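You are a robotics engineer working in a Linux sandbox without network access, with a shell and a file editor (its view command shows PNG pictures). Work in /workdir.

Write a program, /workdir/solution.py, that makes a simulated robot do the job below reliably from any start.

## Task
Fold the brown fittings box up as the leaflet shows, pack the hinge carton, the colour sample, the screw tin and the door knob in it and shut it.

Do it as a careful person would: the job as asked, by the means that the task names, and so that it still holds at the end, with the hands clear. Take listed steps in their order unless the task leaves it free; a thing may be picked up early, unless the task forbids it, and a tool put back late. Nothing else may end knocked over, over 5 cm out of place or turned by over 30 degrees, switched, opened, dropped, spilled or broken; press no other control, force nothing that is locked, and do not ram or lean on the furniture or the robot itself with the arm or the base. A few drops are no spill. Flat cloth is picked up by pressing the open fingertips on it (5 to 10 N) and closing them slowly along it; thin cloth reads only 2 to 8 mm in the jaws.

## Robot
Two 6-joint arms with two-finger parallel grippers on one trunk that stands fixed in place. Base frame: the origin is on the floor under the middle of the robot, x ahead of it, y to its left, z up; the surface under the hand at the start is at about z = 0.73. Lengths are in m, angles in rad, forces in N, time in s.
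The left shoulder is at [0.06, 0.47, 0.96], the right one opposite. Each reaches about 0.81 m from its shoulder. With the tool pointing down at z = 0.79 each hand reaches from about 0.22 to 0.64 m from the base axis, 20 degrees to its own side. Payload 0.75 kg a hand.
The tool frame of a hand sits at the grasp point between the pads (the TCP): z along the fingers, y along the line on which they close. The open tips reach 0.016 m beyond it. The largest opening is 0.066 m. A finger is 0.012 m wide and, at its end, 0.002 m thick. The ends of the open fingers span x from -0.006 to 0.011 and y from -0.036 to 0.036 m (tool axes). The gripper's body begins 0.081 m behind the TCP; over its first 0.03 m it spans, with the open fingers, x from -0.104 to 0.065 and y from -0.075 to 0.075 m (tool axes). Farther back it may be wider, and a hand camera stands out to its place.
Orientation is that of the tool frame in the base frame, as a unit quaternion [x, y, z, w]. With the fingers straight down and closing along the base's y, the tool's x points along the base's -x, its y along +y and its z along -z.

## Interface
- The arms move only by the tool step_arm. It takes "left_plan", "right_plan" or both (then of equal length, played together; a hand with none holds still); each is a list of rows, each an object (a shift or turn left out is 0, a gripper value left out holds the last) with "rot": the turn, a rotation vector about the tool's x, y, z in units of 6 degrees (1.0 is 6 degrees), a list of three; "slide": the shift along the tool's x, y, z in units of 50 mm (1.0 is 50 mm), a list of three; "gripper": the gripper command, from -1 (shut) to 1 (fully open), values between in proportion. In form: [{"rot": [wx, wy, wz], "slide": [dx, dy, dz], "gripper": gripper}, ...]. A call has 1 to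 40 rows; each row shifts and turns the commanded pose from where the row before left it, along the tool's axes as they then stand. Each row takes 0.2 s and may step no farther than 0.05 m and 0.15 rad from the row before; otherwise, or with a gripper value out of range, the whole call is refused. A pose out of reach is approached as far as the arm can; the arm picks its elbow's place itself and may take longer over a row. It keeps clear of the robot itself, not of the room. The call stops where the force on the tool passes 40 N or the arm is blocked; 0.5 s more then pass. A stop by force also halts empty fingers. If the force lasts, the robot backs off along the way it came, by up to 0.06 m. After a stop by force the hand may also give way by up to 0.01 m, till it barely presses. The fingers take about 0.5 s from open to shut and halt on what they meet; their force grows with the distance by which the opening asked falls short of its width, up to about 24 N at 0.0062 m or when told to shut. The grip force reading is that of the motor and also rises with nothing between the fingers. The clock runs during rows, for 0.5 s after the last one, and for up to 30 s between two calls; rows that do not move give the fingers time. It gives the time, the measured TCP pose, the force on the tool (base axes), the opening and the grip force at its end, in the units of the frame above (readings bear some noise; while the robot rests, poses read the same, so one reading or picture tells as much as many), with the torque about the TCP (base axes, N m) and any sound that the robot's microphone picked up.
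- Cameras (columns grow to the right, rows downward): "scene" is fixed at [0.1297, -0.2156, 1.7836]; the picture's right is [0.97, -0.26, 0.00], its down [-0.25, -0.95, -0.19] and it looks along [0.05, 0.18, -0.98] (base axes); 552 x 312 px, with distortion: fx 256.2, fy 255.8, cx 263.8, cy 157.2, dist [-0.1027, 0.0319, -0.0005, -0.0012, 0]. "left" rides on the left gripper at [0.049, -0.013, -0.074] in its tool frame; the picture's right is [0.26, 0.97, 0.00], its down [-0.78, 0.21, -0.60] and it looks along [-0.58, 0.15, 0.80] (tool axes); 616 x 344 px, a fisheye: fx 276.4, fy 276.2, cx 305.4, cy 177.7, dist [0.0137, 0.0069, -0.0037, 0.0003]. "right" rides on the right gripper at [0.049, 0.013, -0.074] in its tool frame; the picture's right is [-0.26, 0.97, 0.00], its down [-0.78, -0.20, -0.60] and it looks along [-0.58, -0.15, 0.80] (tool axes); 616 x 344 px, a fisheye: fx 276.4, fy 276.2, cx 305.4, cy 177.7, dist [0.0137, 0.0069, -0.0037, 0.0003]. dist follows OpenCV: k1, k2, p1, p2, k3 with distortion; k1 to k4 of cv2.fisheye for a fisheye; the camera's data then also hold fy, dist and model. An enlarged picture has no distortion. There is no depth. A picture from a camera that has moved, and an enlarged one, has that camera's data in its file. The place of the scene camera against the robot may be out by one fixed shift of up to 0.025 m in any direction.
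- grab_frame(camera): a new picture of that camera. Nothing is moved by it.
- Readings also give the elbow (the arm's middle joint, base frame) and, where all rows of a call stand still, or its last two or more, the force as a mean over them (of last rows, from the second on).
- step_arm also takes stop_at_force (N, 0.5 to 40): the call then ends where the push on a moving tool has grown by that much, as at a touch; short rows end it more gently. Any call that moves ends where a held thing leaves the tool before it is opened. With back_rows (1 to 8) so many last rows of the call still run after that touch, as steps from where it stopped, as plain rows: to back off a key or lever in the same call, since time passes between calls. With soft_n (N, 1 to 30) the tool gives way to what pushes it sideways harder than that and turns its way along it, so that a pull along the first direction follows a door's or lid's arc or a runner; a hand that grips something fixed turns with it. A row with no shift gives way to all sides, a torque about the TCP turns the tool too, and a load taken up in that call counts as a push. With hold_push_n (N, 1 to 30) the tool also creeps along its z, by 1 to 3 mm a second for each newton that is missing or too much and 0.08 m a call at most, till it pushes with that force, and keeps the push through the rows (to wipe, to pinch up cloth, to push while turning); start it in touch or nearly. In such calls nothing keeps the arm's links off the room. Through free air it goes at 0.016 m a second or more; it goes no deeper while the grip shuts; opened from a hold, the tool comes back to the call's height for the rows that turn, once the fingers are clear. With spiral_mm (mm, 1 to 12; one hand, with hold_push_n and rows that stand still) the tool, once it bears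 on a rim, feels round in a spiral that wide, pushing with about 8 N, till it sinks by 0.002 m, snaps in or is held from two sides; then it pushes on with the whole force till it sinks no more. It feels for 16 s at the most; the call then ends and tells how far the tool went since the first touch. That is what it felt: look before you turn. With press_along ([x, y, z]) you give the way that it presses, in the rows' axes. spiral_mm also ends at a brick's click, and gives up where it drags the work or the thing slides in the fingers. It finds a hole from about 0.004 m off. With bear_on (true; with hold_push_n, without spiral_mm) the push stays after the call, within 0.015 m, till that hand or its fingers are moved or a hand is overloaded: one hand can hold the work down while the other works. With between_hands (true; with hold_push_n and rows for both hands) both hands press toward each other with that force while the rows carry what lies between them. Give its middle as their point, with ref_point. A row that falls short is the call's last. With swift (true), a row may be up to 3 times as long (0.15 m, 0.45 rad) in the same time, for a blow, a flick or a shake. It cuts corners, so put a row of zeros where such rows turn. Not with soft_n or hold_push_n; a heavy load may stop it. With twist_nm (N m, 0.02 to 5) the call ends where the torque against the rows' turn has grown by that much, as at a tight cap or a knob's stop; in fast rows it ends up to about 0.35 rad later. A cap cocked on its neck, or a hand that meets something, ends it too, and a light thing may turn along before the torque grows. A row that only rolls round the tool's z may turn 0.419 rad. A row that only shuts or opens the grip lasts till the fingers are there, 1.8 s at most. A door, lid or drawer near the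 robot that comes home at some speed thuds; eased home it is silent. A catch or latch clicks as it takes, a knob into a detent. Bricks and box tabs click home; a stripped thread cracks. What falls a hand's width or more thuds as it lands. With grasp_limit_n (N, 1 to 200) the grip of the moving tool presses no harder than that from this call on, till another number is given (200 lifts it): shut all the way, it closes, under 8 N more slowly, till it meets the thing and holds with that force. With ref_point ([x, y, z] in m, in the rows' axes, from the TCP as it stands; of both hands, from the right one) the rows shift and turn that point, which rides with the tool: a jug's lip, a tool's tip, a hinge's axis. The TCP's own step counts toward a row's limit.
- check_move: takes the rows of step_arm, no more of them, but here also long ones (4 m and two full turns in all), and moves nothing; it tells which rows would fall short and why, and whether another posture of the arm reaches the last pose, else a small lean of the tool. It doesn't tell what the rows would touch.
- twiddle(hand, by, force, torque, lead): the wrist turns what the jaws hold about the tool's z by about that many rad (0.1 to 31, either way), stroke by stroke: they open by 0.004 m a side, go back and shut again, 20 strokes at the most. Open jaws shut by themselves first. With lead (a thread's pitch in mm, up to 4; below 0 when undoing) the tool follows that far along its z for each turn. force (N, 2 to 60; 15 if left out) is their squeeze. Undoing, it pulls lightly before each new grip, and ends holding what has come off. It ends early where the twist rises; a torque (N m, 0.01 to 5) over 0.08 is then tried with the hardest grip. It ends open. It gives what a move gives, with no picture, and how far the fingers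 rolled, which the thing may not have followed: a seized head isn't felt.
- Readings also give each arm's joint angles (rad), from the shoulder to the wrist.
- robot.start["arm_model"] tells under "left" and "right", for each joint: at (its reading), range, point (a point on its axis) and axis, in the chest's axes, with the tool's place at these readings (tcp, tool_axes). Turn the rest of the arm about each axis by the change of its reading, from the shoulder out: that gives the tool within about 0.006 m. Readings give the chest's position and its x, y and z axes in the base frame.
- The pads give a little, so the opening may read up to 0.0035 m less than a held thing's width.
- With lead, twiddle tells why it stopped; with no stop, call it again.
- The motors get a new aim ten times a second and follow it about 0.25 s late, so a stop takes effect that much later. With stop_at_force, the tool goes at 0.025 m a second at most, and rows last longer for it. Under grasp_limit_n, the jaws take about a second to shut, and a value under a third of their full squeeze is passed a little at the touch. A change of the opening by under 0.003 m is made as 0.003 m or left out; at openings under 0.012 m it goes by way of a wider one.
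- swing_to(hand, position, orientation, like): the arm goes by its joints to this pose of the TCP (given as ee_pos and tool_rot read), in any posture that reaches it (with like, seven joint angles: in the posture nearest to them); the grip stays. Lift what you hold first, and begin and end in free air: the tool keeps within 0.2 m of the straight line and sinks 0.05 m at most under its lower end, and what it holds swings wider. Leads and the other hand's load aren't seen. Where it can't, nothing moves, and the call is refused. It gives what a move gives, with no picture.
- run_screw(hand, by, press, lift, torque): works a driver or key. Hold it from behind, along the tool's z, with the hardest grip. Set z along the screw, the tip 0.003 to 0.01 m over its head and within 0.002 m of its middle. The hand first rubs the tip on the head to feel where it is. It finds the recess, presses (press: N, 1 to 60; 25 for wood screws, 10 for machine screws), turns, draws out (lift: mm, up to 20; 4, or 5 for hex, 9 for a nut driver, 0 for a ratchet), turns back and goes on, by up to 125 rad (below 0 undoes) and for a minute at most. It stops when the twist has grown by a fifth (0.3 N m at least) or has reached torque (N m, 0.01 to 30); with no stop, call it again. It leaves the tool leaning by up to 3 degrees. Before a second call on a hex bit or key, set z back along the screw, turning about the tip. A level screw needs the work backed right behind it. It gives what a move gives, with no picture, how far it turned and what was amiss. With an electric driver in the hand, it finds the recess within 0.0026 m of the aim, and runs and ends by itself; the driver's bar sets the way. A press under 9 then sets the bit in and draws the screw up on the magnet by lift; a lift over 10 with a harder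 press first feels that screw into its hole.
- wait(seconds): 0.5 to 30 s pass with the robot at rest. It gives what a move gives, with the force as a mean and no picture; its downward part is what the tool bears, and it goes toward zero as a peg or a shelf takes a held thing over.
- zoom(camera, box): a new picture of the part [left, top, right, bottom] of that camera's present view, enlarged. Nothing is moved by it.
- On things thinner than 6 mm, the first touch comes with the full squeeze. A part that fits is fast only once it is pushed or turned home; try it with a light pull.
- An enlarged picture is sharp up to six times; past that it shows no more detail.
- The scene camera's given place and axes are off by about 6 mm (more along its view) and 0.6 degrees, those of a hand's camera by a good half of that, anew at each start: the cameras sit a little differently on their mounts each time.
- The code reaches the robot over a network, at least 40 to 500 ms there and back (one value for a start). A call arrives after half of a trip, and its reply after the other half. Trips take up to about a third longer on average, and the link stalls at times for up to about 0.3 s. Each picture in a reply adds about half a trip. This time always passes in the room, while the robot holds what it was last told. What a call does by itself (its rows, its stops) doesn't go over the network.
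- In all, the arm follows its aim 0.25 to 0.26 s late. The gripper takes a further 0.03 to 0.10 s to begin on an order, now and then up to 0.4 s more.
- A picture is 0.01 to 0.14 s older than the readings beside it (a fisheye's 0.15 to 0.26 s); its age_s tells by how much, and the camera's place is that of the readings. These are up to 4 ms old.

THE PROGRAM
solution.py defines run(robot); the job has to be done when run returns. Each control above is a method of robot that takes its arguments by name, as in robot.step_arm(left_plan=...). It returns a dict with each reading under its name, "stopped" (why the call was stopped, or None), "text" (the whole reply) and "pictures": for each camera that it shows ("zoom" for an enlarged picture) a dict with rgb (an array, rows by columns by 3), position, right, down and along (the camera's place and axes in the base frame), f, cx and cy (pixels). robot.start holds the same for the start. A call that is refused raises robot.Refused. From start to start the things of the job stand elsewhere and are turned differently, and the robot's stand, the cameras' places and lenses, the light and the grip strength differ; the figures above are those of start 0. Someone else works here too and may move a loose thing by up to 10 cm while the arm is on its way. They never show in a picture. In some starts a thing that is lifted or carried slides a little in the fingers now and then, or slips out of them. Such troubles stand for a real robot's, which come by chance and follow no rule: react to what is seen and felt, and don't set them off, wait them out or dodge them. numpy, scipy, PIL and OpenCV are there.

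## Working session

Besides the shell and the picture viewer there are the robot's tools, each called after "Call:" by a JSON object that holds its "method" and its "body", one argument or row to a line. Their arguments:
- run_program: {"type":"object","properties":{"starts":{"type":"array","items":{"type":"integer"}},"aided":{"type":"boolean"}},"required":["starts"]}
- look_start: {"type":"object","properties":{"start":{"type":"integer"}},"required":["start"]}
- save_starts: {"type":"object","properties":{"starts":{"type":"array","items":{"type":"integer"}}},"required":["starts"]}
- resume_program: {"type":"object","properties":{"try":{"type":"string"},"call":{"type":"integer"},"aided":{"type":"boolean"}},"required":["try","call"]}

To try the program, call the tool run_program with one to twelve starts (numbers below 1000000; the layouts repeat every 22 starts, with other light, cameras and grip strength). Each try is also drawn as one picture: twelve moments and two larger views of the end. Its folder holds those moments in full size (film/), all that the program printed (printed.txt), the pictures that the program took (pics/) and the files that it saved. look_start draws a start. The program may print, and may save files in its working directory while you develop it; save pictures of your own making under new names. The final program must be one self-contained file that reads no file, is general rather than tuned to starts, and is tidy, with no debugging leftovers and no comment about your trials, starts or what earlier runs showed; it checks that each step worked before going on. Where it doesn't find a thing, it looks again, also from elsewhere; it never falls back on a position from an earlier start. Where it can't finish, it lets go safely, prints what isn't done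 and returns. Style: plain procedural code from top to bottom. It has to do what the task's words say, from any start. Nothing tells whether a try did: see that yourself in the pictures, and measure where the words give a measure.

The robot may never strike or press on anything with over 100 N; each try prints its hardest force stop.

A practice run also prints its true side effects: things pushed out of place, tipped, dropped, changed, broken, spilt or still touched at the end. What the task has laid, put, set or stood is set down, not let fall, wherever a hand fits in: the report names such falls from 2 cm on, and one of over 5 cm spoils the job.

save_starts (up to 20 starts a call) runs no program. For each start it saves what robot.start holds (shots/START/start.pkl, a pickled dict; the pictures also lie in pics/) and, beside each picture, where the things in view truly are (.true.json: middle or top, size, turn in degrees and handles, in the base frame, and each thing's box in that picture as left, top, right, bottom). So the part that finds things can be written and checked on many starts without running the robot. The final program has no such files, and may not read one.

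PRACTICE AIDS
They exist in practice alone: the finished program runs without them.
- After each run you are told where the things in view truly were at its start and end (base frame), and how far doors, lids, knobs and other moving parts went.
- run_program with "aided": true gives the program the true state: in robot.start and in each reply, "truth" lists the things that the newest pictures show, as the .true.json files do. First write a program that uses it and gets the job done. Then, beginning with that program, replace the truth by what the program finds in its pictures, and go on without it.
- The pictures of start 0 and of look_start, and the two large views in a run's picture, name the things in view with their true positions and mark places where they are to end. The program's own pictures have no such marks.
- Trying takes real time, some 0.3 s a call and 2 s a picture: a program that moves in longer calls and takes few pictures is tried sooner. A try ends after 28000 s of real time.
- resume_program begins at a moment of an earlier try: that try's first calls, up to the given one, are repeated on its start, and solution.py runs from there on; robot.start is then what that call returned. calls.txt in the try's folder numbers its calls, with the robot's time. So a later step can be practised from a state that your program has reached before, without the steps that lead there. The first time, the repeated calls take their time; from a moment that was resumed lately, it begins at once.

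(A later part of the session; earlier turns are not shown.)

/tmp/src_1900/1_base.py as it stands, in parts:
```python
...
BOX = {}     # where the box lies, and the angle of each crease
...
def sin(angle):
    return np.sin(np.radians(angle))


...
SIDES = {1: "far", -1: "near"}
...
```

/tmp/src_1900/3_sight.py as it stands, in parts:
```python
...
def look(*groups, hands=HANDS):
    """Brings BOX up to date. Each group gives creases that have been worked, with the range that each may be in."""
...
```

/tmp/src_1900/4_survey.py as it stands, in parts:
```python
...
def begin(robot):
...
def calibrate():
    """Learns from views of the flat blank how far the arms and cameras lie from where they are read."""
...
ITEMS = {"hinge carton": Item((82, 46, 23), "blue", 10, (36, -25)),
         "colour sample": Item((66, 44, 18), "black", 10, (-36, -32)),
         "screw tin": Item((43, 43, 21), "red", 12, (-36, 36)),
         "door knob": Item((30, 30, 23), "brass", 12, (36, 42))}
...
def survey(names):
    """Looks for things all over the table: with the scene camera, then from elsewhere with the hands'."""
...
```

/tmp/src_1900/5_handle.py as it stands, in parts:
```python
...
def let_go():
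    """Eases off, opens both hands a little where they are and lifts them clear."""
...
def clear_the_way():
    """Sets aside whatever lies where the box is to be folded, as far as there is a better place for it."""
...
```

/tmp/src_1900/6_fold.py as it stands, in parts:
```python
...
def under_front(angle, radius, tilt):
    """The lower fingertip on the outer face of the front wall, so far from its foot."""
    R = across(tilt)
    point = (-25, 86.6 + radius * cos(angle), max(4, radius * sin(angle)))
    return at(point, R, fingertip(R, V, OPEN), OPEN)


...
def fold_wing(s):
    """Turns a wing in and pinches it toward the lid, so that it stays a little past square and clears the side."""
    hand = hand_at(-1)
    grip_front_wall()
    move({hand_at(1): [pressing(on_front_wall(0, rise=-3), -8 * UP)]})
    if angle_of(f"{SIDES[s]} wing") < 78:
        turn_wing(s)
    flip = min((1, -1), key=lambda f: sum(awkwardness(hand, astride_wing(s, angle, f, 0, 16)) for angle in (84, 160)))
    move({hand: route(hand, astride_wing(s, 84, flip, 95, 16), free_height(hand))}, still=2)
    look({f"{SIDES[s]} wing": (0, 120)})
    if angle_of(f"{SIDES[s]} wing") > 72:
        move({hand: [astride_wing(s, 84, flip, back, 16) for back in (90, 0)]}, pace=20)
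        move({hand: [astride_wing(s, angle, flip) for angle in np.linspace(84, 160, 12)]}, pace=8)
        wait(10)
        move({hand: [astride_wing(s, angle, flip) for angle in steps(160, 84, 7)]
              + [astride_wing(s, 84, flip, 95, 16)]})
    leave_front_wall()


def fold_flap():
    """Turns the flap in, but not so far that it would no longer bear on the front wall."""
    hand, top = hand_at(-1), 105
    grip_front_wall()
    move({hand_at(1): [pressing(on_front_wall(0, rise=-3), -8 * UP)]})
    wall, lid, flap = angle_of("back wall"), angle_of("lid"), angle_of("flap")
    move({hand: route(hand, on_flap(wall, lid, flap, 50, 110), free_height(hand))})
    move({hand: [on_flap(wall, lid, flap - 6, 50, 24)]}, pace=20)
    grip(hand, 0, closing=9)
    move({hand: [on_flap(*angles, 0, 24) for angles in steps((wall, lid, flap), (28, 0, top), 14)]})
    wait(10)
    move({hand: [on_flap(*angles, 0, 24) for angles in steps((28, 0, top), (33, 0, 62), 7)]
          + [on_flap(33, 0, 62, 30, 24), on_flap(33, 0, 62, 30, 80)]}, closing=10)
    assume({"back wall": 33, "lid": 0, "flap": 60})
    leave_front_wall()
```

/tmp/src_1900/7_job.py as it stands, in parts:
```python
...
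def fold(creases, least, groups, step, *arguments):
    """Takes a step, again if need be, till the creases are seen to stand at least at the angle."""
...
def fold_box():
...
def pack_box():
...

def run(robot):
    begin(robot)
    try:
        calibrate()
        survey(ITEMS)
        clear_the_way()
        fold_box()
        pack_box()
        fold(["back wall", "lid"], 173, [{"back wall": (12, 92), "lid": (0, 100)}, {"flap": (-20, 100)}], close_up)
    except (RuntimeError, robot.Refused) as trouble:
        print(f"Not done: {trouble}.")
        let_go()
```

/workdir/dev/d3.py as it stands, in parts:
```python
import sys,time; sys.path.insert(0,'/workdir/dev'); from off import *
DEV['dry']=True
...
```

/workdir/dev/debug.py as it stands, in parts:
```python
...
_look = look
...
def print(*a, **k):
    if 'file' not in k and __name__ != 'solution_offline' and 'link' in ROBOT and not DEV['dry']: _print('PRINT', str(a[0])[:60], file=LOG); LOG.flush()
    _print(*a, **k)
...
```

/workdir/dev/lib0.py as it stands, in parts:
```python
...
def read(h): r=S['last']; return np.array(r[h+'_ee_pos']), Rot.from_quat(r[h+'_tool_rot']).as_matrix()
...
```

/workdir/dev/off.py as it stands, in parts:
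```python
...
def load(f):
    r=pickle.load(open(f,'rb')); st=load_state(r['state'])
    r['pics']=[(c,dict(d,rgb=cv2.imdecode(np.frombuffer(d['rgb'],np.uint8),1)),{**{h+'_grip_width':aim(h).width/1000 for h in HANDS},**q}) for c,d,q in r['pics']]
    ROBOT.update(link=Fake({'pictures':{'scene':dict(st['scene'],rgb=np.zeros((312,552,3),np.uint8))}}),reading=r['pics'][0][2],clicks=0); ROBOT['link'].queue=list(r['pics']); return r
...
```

View /workdir/view/a.png

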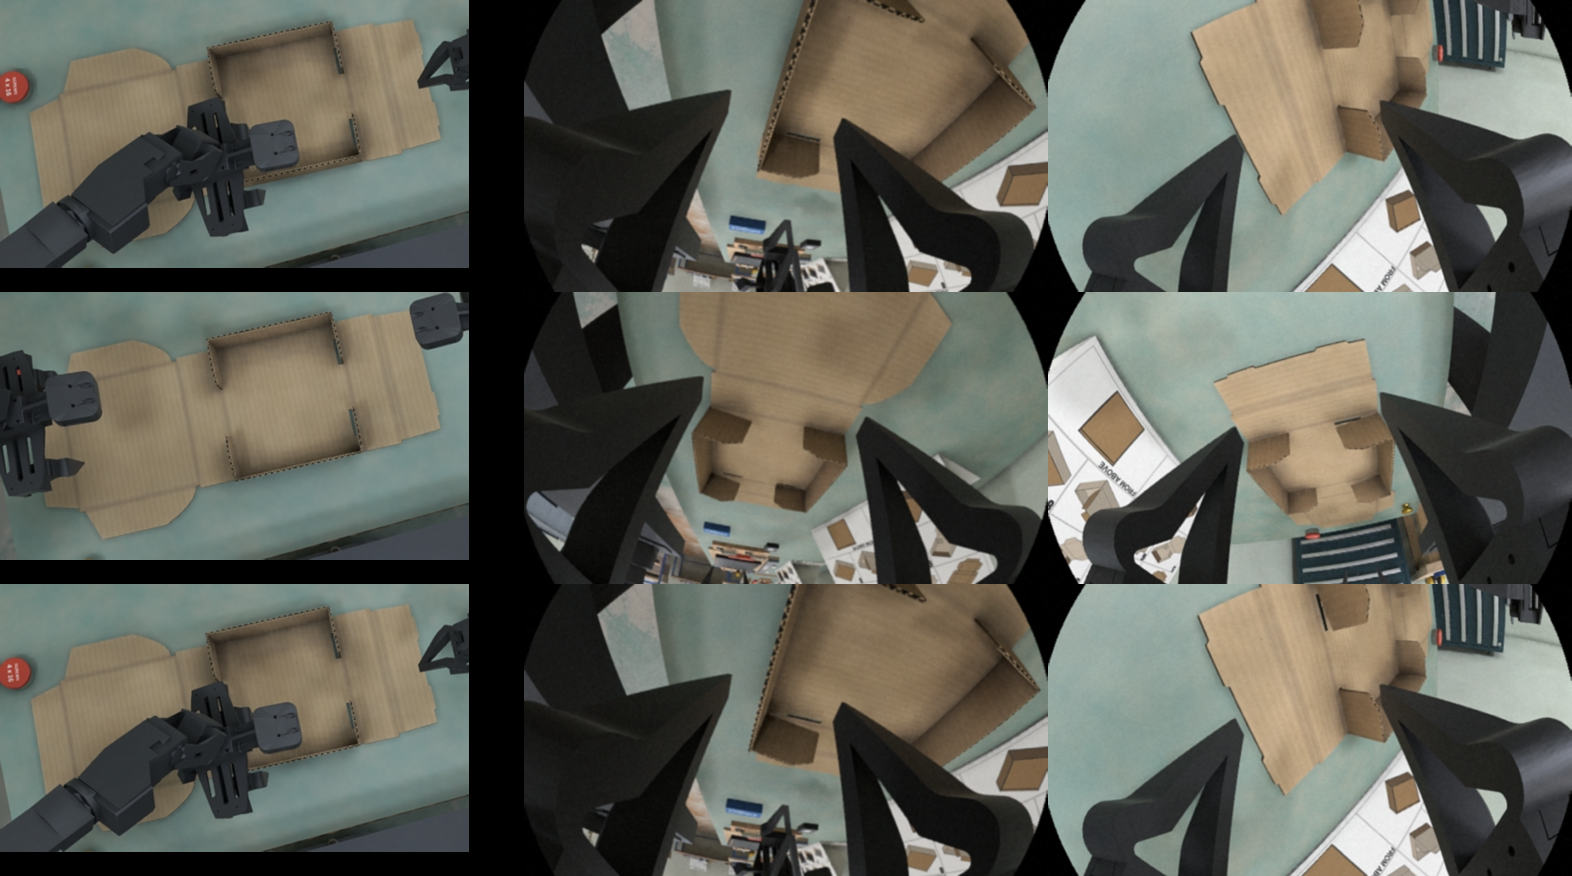

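```bash
cd /workdir; python3 - <<'E'
p='/workdir/src/6_fold.py'; s=open(p).read()
s=s.replace("max(4, radius * sin(angle)))","max(6, radius * sin(angle)))")
s=s.replace('''    look({f"{SIDES[s]} wing": (0, 120)})
''','''    look({f"{SIDES[s]} wing": (0, 120)}, {"flap": (-14, 2)})
''')
open(p,'w').write(s)
p='/workdir/src/7_job.py'; s=open(p).read()
old=s[s.index('def run(robot)'):]
new='''def shut_box():
    fold(["back wall", "lid"], 173, [{"back wall": (12, 92), "lid": (0, 100)}, {"flap": (-20, 100)}], close_up)


def run(robot):
    begin(robot)
    undone = ["folding the box", "packing it", "shutting it"]
    try:
        calibrate()
        survey(ITEMS)
        clear_the_way()
        fold_box()
        undone.remove("folding the box")
        pack_box()
        undone.remove("packing it")
        shut_box()
    except (RuntimeError, robot.Refused) as trouble:
        print(f"Not done: {', '.join(undone)}; {trouble}.")
        let_go()
'''
open(p,'w').write(s.replace(old,new))
E
./mk.sh dev/t3.py; cat > /tmp/q7.py <<'E'
import sys; sys.path.insert(0,'/workdir/dev'); from off import *
for f in sorted(glob.glob('/workdir/runs/087_*/rec_*_look.pkl')):
    g=pickle.load(open(f,'rb'))['groups']
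    if len(g)==1 and 'wing' in list(g[0])[0]:
        r=load(f); t=r['truth']; w=list(g[0])[0]
        try: m._look(g[0],{'flap':(-14,2)},hands=[c for c,_,_ in r['pics'] if c!='scene'])
        except Exception as e: print(f[18:],repr(e)); continue
        print(f[23:31],w[:3],'%.0f(%.0f)'%(BOX['angles'][w],t['angles'].get(w,-99)),'flap %.0f(%.0f)'%(BOX['angles']['flap'],t['angles'].get('flap',-99)),(BOX['centre']-t['centre'])[:2],end=' | ')
E
python3 /tmp/q7.py
```

```text
121/rec_ far 84(84) flap -6(-5) [-4.9  3.7] | 121/rec_ far 90(89) flap -7(-5) [-5.3  3.1] | 121/rec_ nea 91(87) flap -7(-8) [-5.8  1.9] | 126/rec_ far 88(86) flap 0(-6) [2.7 1.5] | 126/rec_ nea 90(84) flap -11(-8) [ 2.1 -2.5] | 126/rec_ nea 90(84) flap -7(-8) [ 3.3 -2.6] | 129/rec_ far 85(85) flap -2(-6) [0.8 1.6] | 129/rec_ nea 92(86) flap 0(-7) [ 2.5 -1. ] | 131/rec_ far 83(83) flap -6(-6) [-2.1  0. ] | 131/rec_ nea 86(85) flap -6(-7) [-3.   1.3] | 132/rec_ far 84(85) flap 0(-3) [5.  0.4] | 132/rec_ nea 87(86) flap -4(-4) [ 4. -3.] | 133/rec_ far 77(83) flap -10(-8) [ 0.5 -8.4] | 133/rec_ nea 83(84) flap -9(-9) [ 2.2 -2. ] | 134/rec_ far 83(84) flap -14(-11) [ 0.5 -2.6] | 134/rec_ nea 84(85) flap -2(-8) [ 0.1 -5.6] | 135/rec_ far 84(85) flap -5(-6) [-8.4 -2.3] | 135/rec_ nea 89(86) flap -7(-7) [-7.1 -4.1] | 136/rec_ far 83(84) flap -2(-4) [1.3 4.3] | 136/rec_ nea 88(85) flap -2(-7) [ 1.8 -0.2] | 137/rec_ far 86(86) flap -8(-6) [-2.8  5.7] | 137/rec_ nea 88(87) flap -8(-8) [-2.6  3. ] | 138/rec_ far 86(86) flap -7(-7) [ 0.4 -2.3] | 138/rec_ nea 88(88) flap -9(-9) [-1.  -0.9] | 139/rec_ far 86(85) flap -6(-5) [ 4.7 -2.4] | 139/rec_ nea 102(88) flap -10(-8) [ 4.  -5.4] | 
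```

```bash
cd /workdir; sed -i 's/on_flap(wall, lid, flap - 6, 50, 24)/on_flap(wall, lid, flap, 50, 24)/' src/6_fold.py; cat src/[0-9]*.py > solution.py; python3 -c "import ast;ast.parse(open('/workdir/solution.py').read())"; awk 'length>120' solution.py | wc -l; wc -l solution.py; md5sum solution.py; cp solution.py /tmp/clean_1905.py
```

```text
0
1972 solution.py
f7ce6e763170aee7aab895eea1071d39  solution.py
```

Call:
{"method": "run_program", "body": {
  "starts": [140,141,142,143,144,145,146,147,148,149,150,151]
}}

```text
start 140: the program ran to its end; ended at 1148 s after 506 calls; force stops 0; side effects: none; picture: runs/088_start140/film.png
truly, at the start (base frame, m): brown fittings box middle [0.505, 0.005, 0.731], turned -177.0 degrees; hinge carton middle [0.43, -0.497, 0.741], turned 8.0 degrees; brown fittings box inside top [0.505, 0.003, 0.733], turned -177.0 degrees; colour sample middle [0.528, -0.403, 0.739], turned 163.0 degrees; screw tin middle [0.38, 0.349, 0.74], turned -87.0 degrees; door knob middle [0.278, 0.182, 0.741], turned -81.0 degrees; brown fittings box right lid wing middle [0.409, -0.223, 0.731], turned to 0.0 degrees (shut 90.0, open 0.0); brown fittings box right back ear middle [0.393, -0.112, 0.731], turned to 0.0 degrees (shut 90.0, open 0.0); brown fittings box lid middle [0.515, -0.214, 0.731], turned to 0.0 degrees (shut 90.0, open 0.0); brown fittings box back wall middle [0.51, -0.108, 0.731], turned to -0.0 degrees (shut 90.0, open 0.0); brown fittings box right front ear middle [0.383, 0.112, 0.731], turned to -0.0 degrees (shut 90.0, open 0.0); brown fittings box right side middle [0.388, -0.001, 0.731], turned to 0.0 degrees (shut 90.0, open 0.0); brown fittings box lid flap middle [0.52,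 -0.317, 0.731], turned to 0.0 degrees (shut 90.0, open 0.0); brown fittings box front wall middle [0.5, 0.117, 0.731], turned to -0.0 degrees (shut 90.0, open 0.0); brown fittings box wall top middle [0.499, 0.146, 0.731], turned to -0.0 degrees (shut 90.0, open 0.0); brown fittings box left lid wing middle [0.622, -0.213, 0.731], turned to 0.0 degrees (shut 90.0, open 0.0)
truly, at the end (base frame, m): brown fittings box wall top middle [0.401, 0.131, 0.783], turned to 86.2 degrees (shut 90.0, open 0.0); brown fittings box front wall middle [0.401, 0.134, 0.757], turned to 89.5 degrees (shut 90.0, open 0.0); brown fittings box back wall middle [0.402, -0.04, 0.757], turned to 87.7 degrees (shut 90.0, open 0.0); brown fittings box inner wall middle [0.401, 0.127, 0.758], turned to 93.0 degrees (shut 90.0, open 0.0); brown fittings box right back ear middle [0.339, -0.036, 0.757], turned to 89.5 degrees (shut 90.0, open 0.0); brown fittings box lid flap middle [0.401, 0.123, 0.755], turned to 85.1 degrees (shut 90.0, open 0.0); brown fittings box lid middle [0.401, 0.04, 0.779], turned to 94.6 degrees (shut 90.0, open 0.0); brown fittings box right lid wing middle [0.316, 0.042, 0.759], turned to 96.0 degrees (shut 90.0, open 0.0); brown fittings box right side middle [0.31, 0.047, 0.757], turned to 90.0 degrees (shut 90.0, open 0.0); brown fittings box left lid wing middle [0.485, 0.043, 0.76], turned to 100.4 degrees (shut 90.0, open 0.0); brown fittings box left side middle [0.492, 0.048, 0.757], turned to 91.4 degrees (shut 90.0, open 0.0); leaflet middle [0.781, -0.053, 0.863], turned -94.0 degrees; concealed hinge middle [0.376, -0.615, 0.752], turned -90.0 degrees; hinge holder middle [0.433, -0.615, 0.742], turned -90.0 degrees
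truly, parts that move: brown fittings box right lid wing turns from 90 (shut) to 0 (open) degrees: 0 at the start, -0.1 to 164.9 on the way, 96 at the end; brown fittings box right back ear turns from 90 (shut) to 0 (open) degrees: 0 at the start, -53 to 149.9 on the way, 89.5 at the end; brown fittings box lid turns from 90 (shut) to 0 (open) degrees: 0 at the start, -10.6 to 94.6 on the way, 94.6 at the end; brown fittings box back wall turns from 90 (shut) to 0 (open) degrees: -0 at the start, -1.4 to 90.5 on the way, 87.7 at the end; brown fittings box right front ear turns from 90 (shut) to 0 (open) degrees: -0 at the start, -53 to 149.8 on the way, 89.6 at the end; brown fittings box right side turns from 90 (shut) to 0 (open) degrees: 0 at the start, 0 to 153.1 on the way, 90 at the end; brown fittings box lid flap turns from 90 (shut) to 0 (open) degrees: 0 at the start, -19.2 to 108 on the way, 85.1 at the end; brown fittings box front wall turns from 90 (shut) to 0 (open) degrees: -0 at the start, -0 to 90.5 on the way, 89.5 at the end

start 141: the program ran to its end; ended at 1040 s after 480 calls; force stops 0; side effects: none; picture: runs/088_start141/film.png
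truly, at the start (base frame, m): brown fittings box middle [0.454, 0.073, 0.731], turned -175.0 degrees; hinge carton middle [0.514, -0.366, 0.741], turned 147.0 degrees; brown fittings box inside top [0.455, 0.072, 0.733], turned -175.0 degrees; colour sample middle [0.332, -0.374, 0.739], turned 44.0 degrees; screw tin middle [0.626, 0.203, 0.74], turned -38.0 degrees; door knob middle [0.569, 0.41, 0.741], turned 113.0 degrees; brown fittings box right front ear middle [0.328, 0.175, 0.731], turned to -0.0 degrees (shut 90.0, open 0.0); brown fittings box right lid wing middle [0.368, -0.158, 0.731], turned to 0.0 degrees (shut 90.0, open 0.0); brown fittings box right side middle [0.338, 0.063, 0.731], turned to 0.0 degrees (shut 90.0, open 0.0); brown fittings box right back ear middle [0.348, -0.048, 0.731], turned to 0.0 degrees (shut 90.0, open 0.0); brown fittings box front wall middle [0.444, 0.185, 0.731], turned to -0.0 degrees (shut 90.0, open 0.0); brown fittings box wall top middle [0.442, 0.214, 0.731], turned to -0.0 degrees (shut 90.0, open 0.0); brown fittings box inner wall middle [0.439, 0.242, 0.731], turned to -0.0 degrees (shut 90.0, open 0.0); brown fittings box lid middle [0.474, -0.145, 0.731], turned to 0.0 degrees (shut 90.0, open 0.0); brown fittings box back wall middle [0.464, -0.038, 0.731], turned to -0.0 degrees (shut 90.0, open 0.0); brown fittings box lid flap middle [0.483, -0.247, 0.731], turned to 0.0 degrees (shut 90.0, open 0.0)
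truly, at the end (base frame, m): brown fittings box middle [0.39, 0.049, 0.731], turned -179.0 degrees; brown fittings box inside top [0.39, 0.048, 0.733], turned -179.0 degrees; brown fittings box wall top middle [0.389, 0.133, 0.783], turned to 86.1 degrees (shut 90.0, open 0.0); brown fittings box front wall middle [0.389, 0.136, 0.757], turned to 89.5 degrees (shut 90.0, open 0.0); brown fittings box back wall middle [0.392, -0.038, 0.757], turned to 87.7 degrees (shut 90.0, open 0.0); brown fittings box inner wall middle [0.389, 0.129, 0.758], turned to 93.1 degrees (shut 90.0, open 0.0); brown fittings box right back ear middle [0.329, -0.035, 0.757], turned to 89.5 degrees (shut 90.0, open 0.0); brown fittings box lid flap middle [0.389, 0.124, 0.755], turned to 85.1 degrees (shut 90.0, open 0.0); brown fittings box lid middle [0.391, 0.042, 0.779], turned to 94.6 degrees (shut 90.0, open 0.0); brown fittings box right lid wing middle [0.306, 0.043, 0.759], turned to 96.0 degrees (shut 90.0, open 0.0); brown fittings box right side middle [0.299, 0.047, 0.757], turned to 90.2 degrees (shut 90.0, open 0.0); brown fittings box left lid wing middle [0.476, 0.046, 0.759], turned to 95.1 degrees (shut 90.0, open 0.0); brown fittings box left side middle [0.482, 0.051, 0.757], turned to 89.9 degrees (shut 90.0, open 0.0); leaflet middle [0.758, -0.109, 0.863], turned -85.0 degrees; concealed hinge middle [0.375, -0.565, 0.752], turned -90.0 degrees; hinge holder middle [0.433, -0.565, 0.742], turned -90.0 degrees
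truly, parts that move: brown fittings box right front ear turns from 90 (shut) to 0 (open) degrees: -0 at the start, -56.1 to 150.5 on the way, 89.6 at the end; brown fittings box right lid wing turns from 90 (shut) to 0 (open) degrees: 0 at the start, 0 to 164.7 on the way, 96 at the end; brown fittings box right side turns from 90 (shut) to 0 (open) degrees: 0 at the start, 0 to 153.7 on the way, 90.2 at the end; brown fittings box right back ear turns from 90 (shut) to 0 (open) degrees: 0 at the start, -56.1 to 150 on the way, 89.5 at the end; brown fittings box front wall turns from 90 (shut) to 0 (open) degrees: -0 at the start, -0 to 90.5 on the way, 89.5 at the end; brown fittings box wall top turns from 90 (shut) to 0 (open) degrees: -0 at the start, -0 to 97.3 on the way, 86.1 at the end; brown fittings box inner wall turns from 90 (shut) to 0 (open) degrees: -0 at the start, -0 to 107.9 on the way, 93.1 at the end; brown fittings box lid turns from 90 (shut) to 0 (open) degrees: 0 at the start, -10.6 to 94.6 on the way, 94.6 at the end

start 142: the program ran to its end; ended at 1140 s after 573 calls; force stops 0; side effects: none; picture: runs/088_start142/film.png
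truly, at the start (base frame, m): brown fittings box middle [0.417, 0.033, 0.731], turned -163.0 degrees; hinge carton middle [0.687, -0.239, 0.741], turned 166.0 degrees; brown fittings box inside top [0.418, 0.032, 0.733], turned -163.0 degrees; colour sample middle [0.361, -0.436, 0.739], turned -59.0 degrees; screw tin middle [0.398, 0.269, 0.74], turned 140.0 degrees; door knob middle [0.318, 0.394, 0.741], turned 170.0 degrees; brown fittings box right back ear middle [0.339, -0.108, 0.731], turned to 0.0 degrees (shut 90.0, open 0.0); brown fittings box right lid wing middle [0.382, -0.211, 0.731], turned to 0.0 degrees (shut 90.0, open 0.0); brown fittings box right side middle [0.306, -0.002, 0.731], turned to 0.0 degrees (shut 90.0, open 0.0); brown fittings box back wall middle [0.451, -0.074, 0.731], turned to -0.0 degrees (shut 90.0, open 0.0); brown fittings box right front ear middle [0.272, 0.106, 0.731], turned to -0.0 degrees (shut 90.0, open 0.0); brown fittings box wall top middle [0.375, 0.168, 0.731], turned to -0.0 degrees (shut 90.0, open 0.0); brown fittings box inner wall middle [0.367, 0.195, 0.731], turned to -0.0 degrees (shut 90.0, open 0.0); brown fittings box front wall middle [0.384, 0.141, 0.731], turned to -0.0 degrees (shut 90.0, open 0.0); brown fittings box lid middle [0.483, -0.176, 0.731], turned to 0.0 degrees (shut 90.0, open 0.0); brown fittings box left front ear middle [0.496, 0.176, 0.731], turned to -0.0 degrees (shut 90.0, open 0.0)
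truly, at the end (base frame, m): brown fittings box middle [0.386, 0.057, 0.731], turned -177.0 degrees; brown fittings box wall top middle [0.381, 0.141, 0.783], turned to 86.3 degrees (shut 90.0, open 0.0); brown fittings box back wall middle [0.391, -0.03, 0.757], turned to 87.6 degrees (shut 90.0, open 0.0); brown fittings box front wall middle [0.381, 0.144, 0.757], turned to 89.4 degrees (shut 90.0, open 0.0); brown fittings box right back ear middle [0.328, -0.03, 0.757], turned to 89.5 degrees (shut 90.0, open 0.0); brown fittings box inner wall middle [0.381, 0.137, 0.758], turned to 92.9 degrees (shut 90.0, open 0.0); brown fittings box lid flap middle [0.381, 0.132, 0.759], turned to 86.4 degrees (shut 90.0, open 0.0); brown fittings box lid middle [0.386, 0.05, 0.781], turned to 93.3 degrees (shut 90.0, open 0.0); brown fittings box right lid wing middle [0.301, 0.048, 0.761], turned to 93.4 degrees (shut 90.0, open 0.0); brown fittings box right side middle [0.295, 0.052, 0.757], turned to 89.8 degrees (shut 90.0, open 0.0); brown fittings box left lid wing middle [0.472, 0.058, 0.761], turned to 94.5 degrees (shut 90.0, open 0.0); brown fittings box left side middle [0.477, 0.063, 0.757], turned to 90.3 degrees (shut 90.0, open 0.0); concealed hinge middle [0.375, -0.565, 0.752], turned -90.0 degrees; hinge holder middle [0.433, -0.565, 0.742], turned -90.0 degrees; concealed hinge middle [0.495, -0.565, 0.752], turned -90.0 degrees
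truly, parts that move: brown fittings box right back ear turns from 90 (shut) to 0 (open) degrees: 0 at the start, -46.1 to 150.1 on the way, 89.5 at the end; brown fittings box right lid wing turns from 90 (shut) to 0 (open) degrees: 0 at the start, -0.1 to 158.5 on the way, 93.4 at the end; brown fittings box right side turns from 90 (shut) to 0 (open) degrees: 0 at the start, 0 to 151.2 on the way, 89.8 at the end; brown fittings box back wall turns from 90 (shut) to 0 (open) degrees: -0 at the start, -0.9 to 90.5 on the way, 87.6 at the end; brown fittings box right front ear turns from 90 (shut) to 0 (open) degrees: -0 at the start, -46.1 to 149.8 on the way, 89.6 at the end; brown fittings box wall top turns from 90 (shut) to 0 (open) degrees: -0 at the start, -0 to 97.7 on the way, 86.3 at the end; brown fittings box inner wall turns from 90 (shut) to 0 (open) degrees: -0 at the start, -0 to 107.7 on the way, 92.9 at the end; brown fittings box front wall turns from 90 (shut) to 0 (open) degrees: -0 at the start, -0 to 90.5 on the way, 89.4 at the end

start 143: the program ran to its end; ended at 1198 s after 502 calls; force stops 0; side effects: none; picture: runs/088_start143/film.png
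truly, at the start (base frame, m): brown fittings box middle [0.319, -0.029, 0.731], turned 179.0 degrees; hinge carton middle [0.384, -0.436, 0.741], turned -152.0 degrees; brown fittings box inside top [0.319, -0.031, 0.733], turned 179.0 degrees; colour sample middle [0.27, -0.468, 0.739], turned 53.0 degrees; screw tin middle [0.638, 0.087, 0.74], turned -122.0 degrees; door knob middle [0.301, 0.352, 0.741], turned -16.0 degrees; brown fittings box lid flap middle [0.315, -0.351, 0.731], turned to 0.0 degrees (shut 90.0, open 0.0); brown fittings box left lid wing middle [0.423, -0.253, 0.731], turned to 0.0 degrees (shut 90.0, open 0.0); brown fittings box lid middle [0.316, -0.249, 0.731], turned to 0.0 degrees (shut 90.0, open 0.0); brown fittings box front wall middle [0.32, 0.083, 0.731], turned to -0.0 degrees (shut 90.0, open 0.0); brown fittings box wall top middle [0.32, 0.112, 0.731], turned to -0.0 degrees (shut 90.0, open 0.0); brown fittings box right front ear middle [0.203, 0.084, 0.731], turned to -0.0 degrees (shut 90.0, open 0.0); brown fittings box inner wall middle [0.321, 0.14, 0.731], turned to -0.0 degrees (shut 90.0, open 0.0); brown fittings box right side middle [0.201, -0.028, 0.731], turned to -0.0 degrees (shut 90.0, open 0.0); brown fittings box left back ear middle [0.434, -0.142, 0.731], turned to 0.0 degrees (shut 90.0, open 0.0); brown fittings box right lid wing middle [0.209, -0.251, 0.731], turned to 0.0 degrees (shut 90.0, open 0.0)
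truly, at the end (base frame, m): brown fittings box middle [0.406, 0.048, 0.731], turned -179.0 degrees; brown fittings box wall top middle [0.405, 0.131, 0.783], turned to 87.6 degrees (shut 90.0, open 0.0); brown fittings box front wall middle [0.404, 0.134, 0.757], turned to 89.4 degrees (shut 90.0, open 0.0); brown fittings box back wall middle [0.407, -0.04, 0.757], turned to 87.7 degrees (shut 90.0, open 0.0); brown fittings box inner wall middle [0.405, 0.127, 0.758], turned to 91.6 degrees (shut 90.0, open 0.0); brown fittings box right back ear middle [0.344, -0.037, 0.757], turned to 89.5 degrees (shut 90.0, open 0.0); brown fittings box lid flap middle [0.405, 0.123, 0.756], turned to 85.4 degrees (shut 90.0, open 0.0); brown fittings box lid middle [0.406, 0.041, 0.78], turned to 94.4 degrees (shut 90.0, open 0.0); brown fittings box right lid wing middle [0.322, 0.042, 0.76], turned to 97.4 degrees (shut 90.0, open 0.0); brown fittings box right side middle [0.314, 0.046, 0.757], turned to 89.9 degrees (shut 90.0, open 0.0); brown fittings box left lid wing middle [0.491, 0.045, 0.76], turned to 96.9 degrees (shut 90.0, open 0.0); brown fittings box left side middle [0.498, 0.049, 0.757], turned to 89.7 degrees (shut 90.0, open 0.0); leaflet middle [0.697, -0.199, 0.863], turned -81.0 degrees
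truly, parts that move: brown fittings box lid flap turns from 90 (shut) to 0 (open) degrees: 0 at the start, -19.9 to 116.4 on the way, 85.4 at the end; brown fittings box left lid wing turns from 90 (shut) to 0 (open) degrees: 0 at the start, 0 to 164.3 on the way, 96.9 at the end; brown fittings box lid turns from 90 (shut) to 0 (open) degrees: 0 at the start, -9.6 to 94.4 on the way, 94.4 at the end; brown fittings box front wall turns from 90 (shut) to 0 (open) degrees: -0 at the start, -0 to 90.5 on the way, 89.4 at the end; brown fittings box wall top turns from 90 (shut) to 0 (open) degrees: -0 at the start, -0 to 97.4 on the way, 87.6 at the end; brown fittings box right front ear turns from 90 (shut) to 0 (open) degrees: -0 at the start, -38.2 to 150.5 on the way, 89.6 at the end; brown fittings box inner wall turns from 90 (shut) to 0 (open) degrees: -0 at the start, -0 to 108.3 on the way, 91.6 at the end; brown fittings box right side turns from 90 (shut) to 0 (open) degrees: -0 at the start, -0 to 149.2 on the way, 89.9 at the end

start 144: the program ran to its end; ended at 1203 s after 570 calls; force stops 0; side effects: none; picture: runs/088_start144/film.png
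truly, at the start (base frame, m): brown fittings box middle [0.429, -0.101, 0.731], turned 149.0 degrees; hinge carton middle [0.587, -0.526, 0.741], turned -83.0 degrees; brown fittings box inside top [0.428, -0.102, 0.733], turned 149.0 degrees; colour sample middle [0.411, -0.476, 0.739], turned -148.0 degrees; screw tin middle [0.41, 0.239, 0.74], turned -109.0 degrees; door knob middle [0.564, 0.251, 0.741], turned 51.0 degrees; brown fittings box right side middle [0.329, -0.039, 0.731], turned to 0.0 degrees (shut 90.0, open 0.0); brown fittings box right front ear middle [0.388, 0.056, 0.731], turned to -0.0 degrees (shut 90.0, open 0.0); brown fittings box left back ear middle [0.47, -0.257, 0.731], turned to 0.0 degrees (shut 90.0, open 0.0); brown fittings box left lid wing middle [0.404, -0.346, 0.731], turned to 0.0 degrees (shut 90.0, open 0.0); brown fittings box back wall middle [0.37, -0.196, 0.731], turned to -0.0 degrees (shut 90.0, open 0.0); brown fittings box lid middle [0.314, -0.288, 0.731], turned to 0.0 degrees (shut 90.0, open 0.0); brown fittings box right back ear middle [0.271, -0.135, 0.731], turned to 0.0 degrees (shut 90.0, open 0.0); brown fittings box lid flap middle [0.261, -0.375, 0.731], turned to 0.0 degrees (shut 90.0, open 0.0); brown fittings box left side middle [0.529, -0.162, 0.731], turned to 0.0 degrees (shut 90.0, open 0.0); brown fittings box right lid wing middle [0.222, -0.235, 0.731], turned to 0.0 degrees (shut 90.0, open 0.0)
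truly, at the end (base frame, m): brown fittings box middle [0.388, 0.045, 0.731], turned -177.0 degrees; brown fittings box inside top [0.388, 0.044, 0.733], turned -177.0 degrees; brown fittings box wall top middle [0.384, 0.129, 0.783], turned to 83.3 degrees (shut 90.0, open 0.0); brown fittings box back wall middle [0.392, -0.042, 0.757], turned to 88.3 degrees (shut 90.0, open 0.0); brown fittings box front wall middle [0.383, 0.132, 0.757], turned to 89.5 degrees (shut 90.0, open 0.0); brown fittings box right back ear middle [0.329, -0.041, 0.757], turned to 89.5 degrees (shut 90.0, open 0.0); brown fittings box inner wall middle [0.384, 0.125, 0.758], turned to 95.9 degrees (shut 90.0, open 0.0); brown fittings box lid flap middle [0.384, 0.121, 0.755], turned to 85.9 degrees (shut 90.0, open 0.0); brown fittings box lid middle [0.388, 0.039, 0.779], turned to 94.0 degrees (shut 90.0, open 0.0); brown fittings box right lid wing middle [0.303, 0.037, 0.759], turned to 95.6 degrees (shut 90.0, open 0.0); brown fittings box right side middle [0.296, 0.041, 0.757], turned to 89.6 degrees (shut 90.0, open 0.0); brown fittings box left lid wing middle [0.473, 0.046, 0.759], turned to 95.7 degrees (shut 90.0, open 0.0); brown fittings box left side middle [0.479, 0.05, 0.757], turned to 91.4 degrees (shut 90.0, open 0.0); leaflet middle [0.732, -0.033, 0.863], turned -87.0 degrees
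truly, parts that move: brown fittings box right side turns from 90 (shut) to 0 (open) degrees: 0 at the start, 0 to 150.2 on the way, 89.6 at the end; brown fittings box right front ear turns from 90 (shut) to 0 (open) degrees: -0 at the start, -42.6 to 150.6 on the way, 89.6 at the end; brown fittings box left back ear turns from 90 (shut) to 0 (open) degrees: 0 at the start, -59.1 to 151.1 on the way, 89.9 at the end; brown fittings box left lid wing turns from 90 (shut) to 0 (open) degrees: 0 at the start, -0.2 to 160.2 on the way, 95.7 at the end; brown fittings box back wall turns from 90 (shut) to 0 (open) degrees: -0 at the start, -1.1 to 90.7 on the way, 88.3 at the end; brown fittings box lid turns from 90 (shut) to 0 (open) degrees: 0 at the start, -7.8 to 94 on the way, 94 at the end; brown fittings box right back ear turns from 90 (shut) to 0 (open) degrees: 0 at the start, -42.5 to 150.5 on the way, 89.5 at the end; brown fittings box lid flap turns from 90 (shut) to 0 (open) degrees: 0 at the start, -19.5 to 113.2 on the way, 85.9 at the end
the box is not to be seen; looking again

start 145: the program ran to its end; ended at 1111 s after 538 calls; force stops 0; side effects: none; picture: runs/088_start145/film.png
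truly, at the start (base frame, m): brown fittings box middle [0.387, 0.058, 0.731], turned -166.0 degrees; hinge carton middle [0.615, -0.352, 0.741], turned -7.0 degrees; brown fittings box inside top [0.388, 0.056, 0.733], turned -166.0 degrees; colour sample middle [0.284, -0.324, 0.739], turned -117.0 degrees; screw tin middle [0.317, 0.322, 0.74], turned -111.0 degrees; door knob middle [0.635, 0.336, 0.741], turned -99.0 degrees; brown fittings box wall top middle [0.353, 0.195, 0.731], turned to -0.0 degrees (shut 90.0, open 0.0); brown fittings box front wall middle [0.36, 0.167, 0.731], turned to -0.0 degrees (shut 90.0, open 0.0); brown fittings box inner wall middle [0.346, 0.222, 0.731], turned to -0.0 degrees (shut 90.0, open 0.0); brown fittings box left front ear middle [0.473, 0.196, 0.731], turned to -0.0 degrees (shut 90.0, open 0.0); brown fittings box right front ear middle [0.246, 0.139, 0.731], turned to -0.0 degrees (shut 90.0, open 0.0); brown fittings box right back ear middle [0.301, -0.079, 0.731], turned to 0.0 degrees (shut 90.0, open 0.0); brown fittings box right lid wing middle [0.338, -0.184, 0.731], turned to 0.0 degrees (shut 90.0, open 0.0); brown fittings box back wall middle [0.415, -0.051, 0.731], turned to -0.0 degrees (shut 90.0, open 0.0); brown fittings box left side middle [0.501, 0.087, 0.731], turned to 0.0 degrees (shut 90.0, open 0.0); brown fittings box lid middle [0.441, -0.155, 0.731], turned to 0.0 degrees (shut 90.0, open 0.0)
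truly, at the end (base frame, m): brown fittings box middle [0.393, 0.043, 0.731], turned -178.0 degrees; brown fittings box wall top middle [0.39, 0.127, 0.783], turned to 85.6 degrees (shut 90.0, open 0.0); brown fittings box front wall middle [0.39, 0.13, 0.757], turned to 89.5 degrees (shut 90.0, open 0.0); brown fittings box back wall middle [0.395, -0.045, 0.757], turned to 87.7 degrees (shut 90.0, open 0.0); brown fittings box inner wall middle [0.39, 0.123, 0.758], turned to 93.5 degrees (shut 90.0, open 0.0); brown fittings box right back ear middle [0.332, -0.042, 0.757], turned to 89.5 degrees (shut 90.0, open 0.0); brown fittings box lid flap middle [0.39, 0.118, 0.755], turned to 85.2 degrees (shut 90.0, open 0.0); brown fittings box lid middle [0.393, 0.036, 0.779], turned to 94.6 degrees (shut 90.0, open 0.0); brown fittings box right lid wing middle [0.307, 0.036, 0.759], turned to 94.2 degrees (shut 90.0, open 0.0); brown fittings box right side middle [0.301, 0.04, 0.757], turned to 89.8 degrees (shut 90.0, open 0.0); brown fittings box left lid wing middle [0.477, 0.041, 0.759], turned to 97.5 degrees (shut 90.0, open 0.0); brown fittings box left side middle [0.484, 0.046, 0.757], turned to 89.7 degrees (shut 90.0, open 0.0); leaflet middle [0.729, -0.005, 0.863], turned -79.0 degrees; concealed hinge middle [0.326, -0.615, 0.752], turned -90.0 degrees; concealed hinge middle [0.446, -0.615, 0.752], turned -90.0 degrees; hinge holder middle [0.383, -0.615, 0.742], turned -90.0 degrees
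truly, parts that move: brown fittings box wall top turns from 90 (shut) to 0 (open) degrees: -0 at the start, -0 to 97.7 on the way, 85.6 at the end; brown fittings box front wall turns from 90 (shut) to 0 (open) degrees: -0 at the start, -0 to 90.5 on the way, 89.5 at the end; brown fittings box inner wall turns from 90 (shut) to 0 (open) degrees: -0 at the start, -0 to 108.5 on the way, 93.5 at the end; brown fittings box left front ear turns from 90 (shut) to 0 (open) degrees: -0 at the start, -32.1 to 151.2 on the way, 89.6 at the end; brown fittings box right front ear turns from 90 (shut) to 0 (open) degrees: -0 at the start, -39.5 to 150.2 on the way, 89.6 at the end; brown fittings box right back ear turns from 90 (shut) to 0 (open) degrees: 0 at the start, -39.4 to 150.2 on the way, 89.5 at the end; brown fittings box right lid wing turns from 90 (shut) to 0 (open) degrees: 0 at the start, -0.4 to 160.1 on the way, 94.2 at the end; brown fittings box back wall turns from 90 (shut) to 0 (open) degrees: -0 at the start, -2.6 to 90.5 on the way, 87.7 at the end

start 146: the program ran to its end; ended at 1248 s after 521 calls; force stops 0; side effects: none; picture: runs/088_start146/film.png
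truly, at the start (base frame, m): brown fittings box middle [0.472, -0.04, 0.731], turned 8.0 degrees; hinge carton middle [0.4, -0.347, 0.741], turned -176.0 degrees; brown fittings box inside top [0.472, -0.039, 0.733], turned 8.0 degrees; colour sample middle [0.407, -0.491, 0.739], turned -162.0 degrees; screw tin middle [0.644, 0.297, 0.74], turned 150.0 degrees; door knob middle [0.441, 0.34, 0.741], turned -84.0 degrees; brown fittings box left front ear middle [0.372, -0.168, 0.731], turned to -0.0 degrees (shut 90.0, open 0.0); brown fittings box wall top middle [0.492, -0.18, 0.731], turned to -0.0 degrees (shut 90.0, open 0.0); brown fittings box inner wall middle [0.496, -0.208, 0.731], turned to -0.0 degrees (shut 90.0, open 0.0); brown fittings box front wall middle [0.488, -0.151, 0.731], turned to -0.0 degrees (shut 90.0, open 0.0); brown fittings box left side middle [0.356, -0.057, 0.731], turned to 0.0 degrees (shut 90.0, open 0.0); brown fittings box left lid wing middle [0.336, 0.165, 0.731], turned to 0.0 degrees (shut 90.0, open 0.0); brown fittings box left back ear middle [0.341, 0.054, 0.731], turned to 0.0 degrees (shut 90.0, open 0.0); brown fittings box right front ear middle [0.604, -0.135, 0.731], turned to -0.0 degrees (shut 90.0, open 0.0); brown fittings box lid middle [0.442, 0.177, 0.731], turned to 0.0 degrees (shut 90.0, open 0.0); brown fittings box back wall middle [0.457, 0.071, 0.731], turned to -0.0 degrees (shut 90.0, open 0.0)
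truly, at the end (base frame, m): brown fittings box middle [0.395, -0.06, 0.731], turned -1.0 degrees; brown fittings box inside top [0.395, -0.058, 0.733], turned -1.0 degrees; brown fittings box wall top middle [0.393, -0.143, 0.783], turned to 86.3 degrees (shut 90.0, open 0.0); brown fittings box back wall middle [0.397, 0.028, 0.757], turned to 87.7 degrees (shut 90.0, open 0.0); brown fittings box front wall middle [0.393, -0.147, 0.757], turned to 89.5 degrees (shut 90.0, open 0.0); brown fittings box inner wall middle [0.394, -0.14, 0.758], turned to 92.8 degrees (shut 90.0, open 0.0); brown fittings box lid flap middle [0.394, -0.135, 0.755], turned to 85.1 degrees (shut 90.0, open 0.0); brown fittings box lid middle [0.395, -0.053, 0.779], turned to 94.6 degrees (shut 90.0, open 0.0); brown fittings box left lid wing middle [0.309, -0.053, 0.759], turned to 92.8 degrees (shut 90.0, open 0.0); brown fittings box left side middle [0.304, -0.058, 0.757], turned to 89.9 degrees (shut 90.0, open 0.0); brown fittings box right lid wing middle [0.481, -0.057, 0.759], turned to 93.1 degrees (shut 90.0, open 0.0); brown fittings box right side middle [0.486, -0.062, 0.757], turned to 90.7 degrees (shut 90.0, open 0.0); concealed hinge middle [0.425, -0.665, 0.752], turned -90.0 degrees; hinge holder middle [0.483, -0.665, 0.742], turned -90.0 degrees; concealed hinge middle [0.545, -0.665, 0.752], turned -90.0 degrees
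truly, parts that move: brown fittings box left front ear turns from 90 (shut) to 0 (open) degrees: -0 at the start, -47.3 to 149 on the way, 89.6 at the end; brown fittings box wall top turns from 90 (shut) to 0 (open) degrees: -0 at the start, -0 to 98 on the way, 86.3 at the end; brown fittings box inner wall turns from 90 (shut) to 0 (open) degrees: -0 at the start, -0 to 109.1 on the way, 92.8 at the end; brown fittings box front wall turns from 90 (shut) to 0 (open) degrees: -0 at the start, -0 to 90.5 on the way, 89.5 at the end; brown fittings box left side turns from 90 (shut) to 0 (open) degrees: 0 at the start, -0.3 to 151.6 on the way, 89.9 at the end; brown fittings box left lid wing turns from 90 (shut) to 0 (open) degrees: 0 at the start, -0.4 to 163.7 on the way, 92.8 at the end; brown fittings box left back ear turns from 90 (shut) to 0 (open) degrees: 0 at the start, -47.2 to 149.8 on the way, 89.5 at the end; brown fittings box right front ear turns from 90 (shut) to 0 (open) degrees: -0 at the start, -56.9 to 148.7 on the way, 89.6 at the end
a move was stopped: stopped in row 4 (right hand): the held thing left the tool; the commanded pose is now the measured one; looking again

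start 147: the program ran to its end; ended at 1117 s after 529 calls; force stops 0; side effects: none; picture: runs/088_start147/film.png
truly, at the start (base frame, m): brown fittings box middle [0.398, 0.07, 0.731], turned -17.0 degrees; hinge carton middle [0.493, -0.29, 0.741], turned 0.0 degrees; brown fittings box inside top [0.398, 0.072, 0.733], turned -17.0 degrees; colour sample middle [0.373, -0.345, 0.739], turned -113.0 degrees; screw tin middle [0.429, 0.47, 0.74], turned -33.0 degrees; door knob middle [0.279, 0.425, 0.741], turned 146.0 degrees; brown fittings box inner wall middle [0.347, -0.092, 0.731], turned to -0.0 degrees (shut 90.0, open 0.0); brown fittings box wall top middle [0.356, -0.065, 0.731], turned to -0.0 degrees (shut 90.0, open 0.0); brown fittings box front wall middle [0.365, -0.037, 0.731], turned to -0.0 degrees (shut 90.0, open 0.0); brown fittings box left front ear middle [0.253, -0.002, 0.731], turned to -0.0 degrees (shut 90.0, open 0.0); brown fittings box left back ear middle [0.32, 0.212, 0.731], turned to 0.0 degrees (shut 90.0, open 0.0); brown fittings box left lid wing middle [0.362, 0.314, 0.731], turned to 0.0 degrees (shut 90.0, open 0.0); brown fittings box right front ear middle [0.476, -0.072, 0.731], turned to -0.0 degrees (shut 90.0, open 0.0); brown fittings box back wall middle [0.431, 0.177, 0.731], turned to -0.0 degrees (shut 90.0, open 0.0); brown fittings box lid middle [0.463, 0.279, 0.731], turned to 0.0 degrees (shut 90.0, open 0.0); brown fittings box left side middle [0.286, 0.105, 0.731], turned to 0.0 degrees (shut 90.0, open 0.0)
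truly, at the end (base frame, m): brown fittings box middle [0.388, -0.052, 0.731], turned -4.0 degrees; brown fittings box inside top [0.388, -0.051, 0.733], turned -4.0 degrees; brown fittings box wall top middle [0.382, -0.136, 0.783], turned to 85.3 degrees (shut 90.0, open 0.0); brown fittings box back wall middle [0.394, 0.035, 0.757], turned to 87.7 degrees (shut 90.0, open 0.0); brown fittings box front wall middle [0.382, -0.139, 0.757], turned to 89.5 degrees (shut 90.0, open 0.0); brown fittings box inner wall middle [0.382, -0.132, 0.758], turned to 93.9 degrees (shut 90.0, open 0.0); brown fittings box left back ear middle [0.331, 0.035, 0.757], turned to 89.5 degrees (shut 90.0, open 0.0); brown fittings box lid flap middle [0.383, -0.127, 0.755], turned to 85.1 degrees (shut 90.0, open 0.0); brown fittings box lid middle [0.388, -0.045, 0.779], turned to 94.6 degrees (shut 90.0, open 0.0); concealed hinge middle [0.326, -0.515, 0.752], turned -90.0 degrees; hinge holder middle [0.383, -0.515, 0.742], turned -90.0 degrees; concealed hinge middle [0.446, -0.515, 0.752], turned -90.0 degrees; brown fittings box left lid wing middle [0.303, -0.042, 0.759], turned to 94.7 degrees (shut 90.0, open 0.0); brown fittings box left side middle [0.297, -0.046, 0.757], turned to 90.3 degrees (shut 90.0, open 0.0); brown fittings box right lid wing middle [0.472, -0.053, 0.759], turned to 99.5 degrees (shut 90.0, open 0.0); brown fittings box right side middle [0.479, -0.058, 0.757], turned to 89.8 degrees (shut 90.0, open 0.0)
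truly, parts that move: brown fittings box inner wall turns from 90 (shut) to 0 (open) degrees: -0 at the start, -0 to 110.2 on the way, 93.9 at the end; brown fittings box wall top turns from 90 (shut) to 0 (open) degrees: -0 at the start, -0 to 97.9 on the way, 85.3 at the end; brown fittings box front wall turns from 90 (shut) to 0 (open) degrees: -0 at the start, -0 to 90.7 on the way, 89.5 at the end; brown fittings box left front ear turns from 90 (shut) to 0 (open) degrees: -0 at the start, -49.2 to 149.9 on the way, 89.6 at the end; brown fittings box left back ear turns from 90 (shut) to 0 (open) degrees: 0 at the start, -49.2 to 150 on the way, 89.5 at the end; brown fittings box left lid wing turns from 90 (shut) to 0 (open) degrees: 0 at the start, 0 to 159.9 on the way, 94.7 at the end; brown fittings box right front ear turns from 90 (shut) to 0 (open) degrees: -0 at the start, -27.4 to 150.7 on the way, 89.6 at the end; brown fittings box back wall turns from 90 (shut) to 0 (open) degrees: -0 at the start, -1.7 to 90.5 on the way, 87.7 at the end

start 148: the program ran to its end; ended at 451 s after 268 calls; force stops 0; side effects: none; picture: runs/088_start148/film.png
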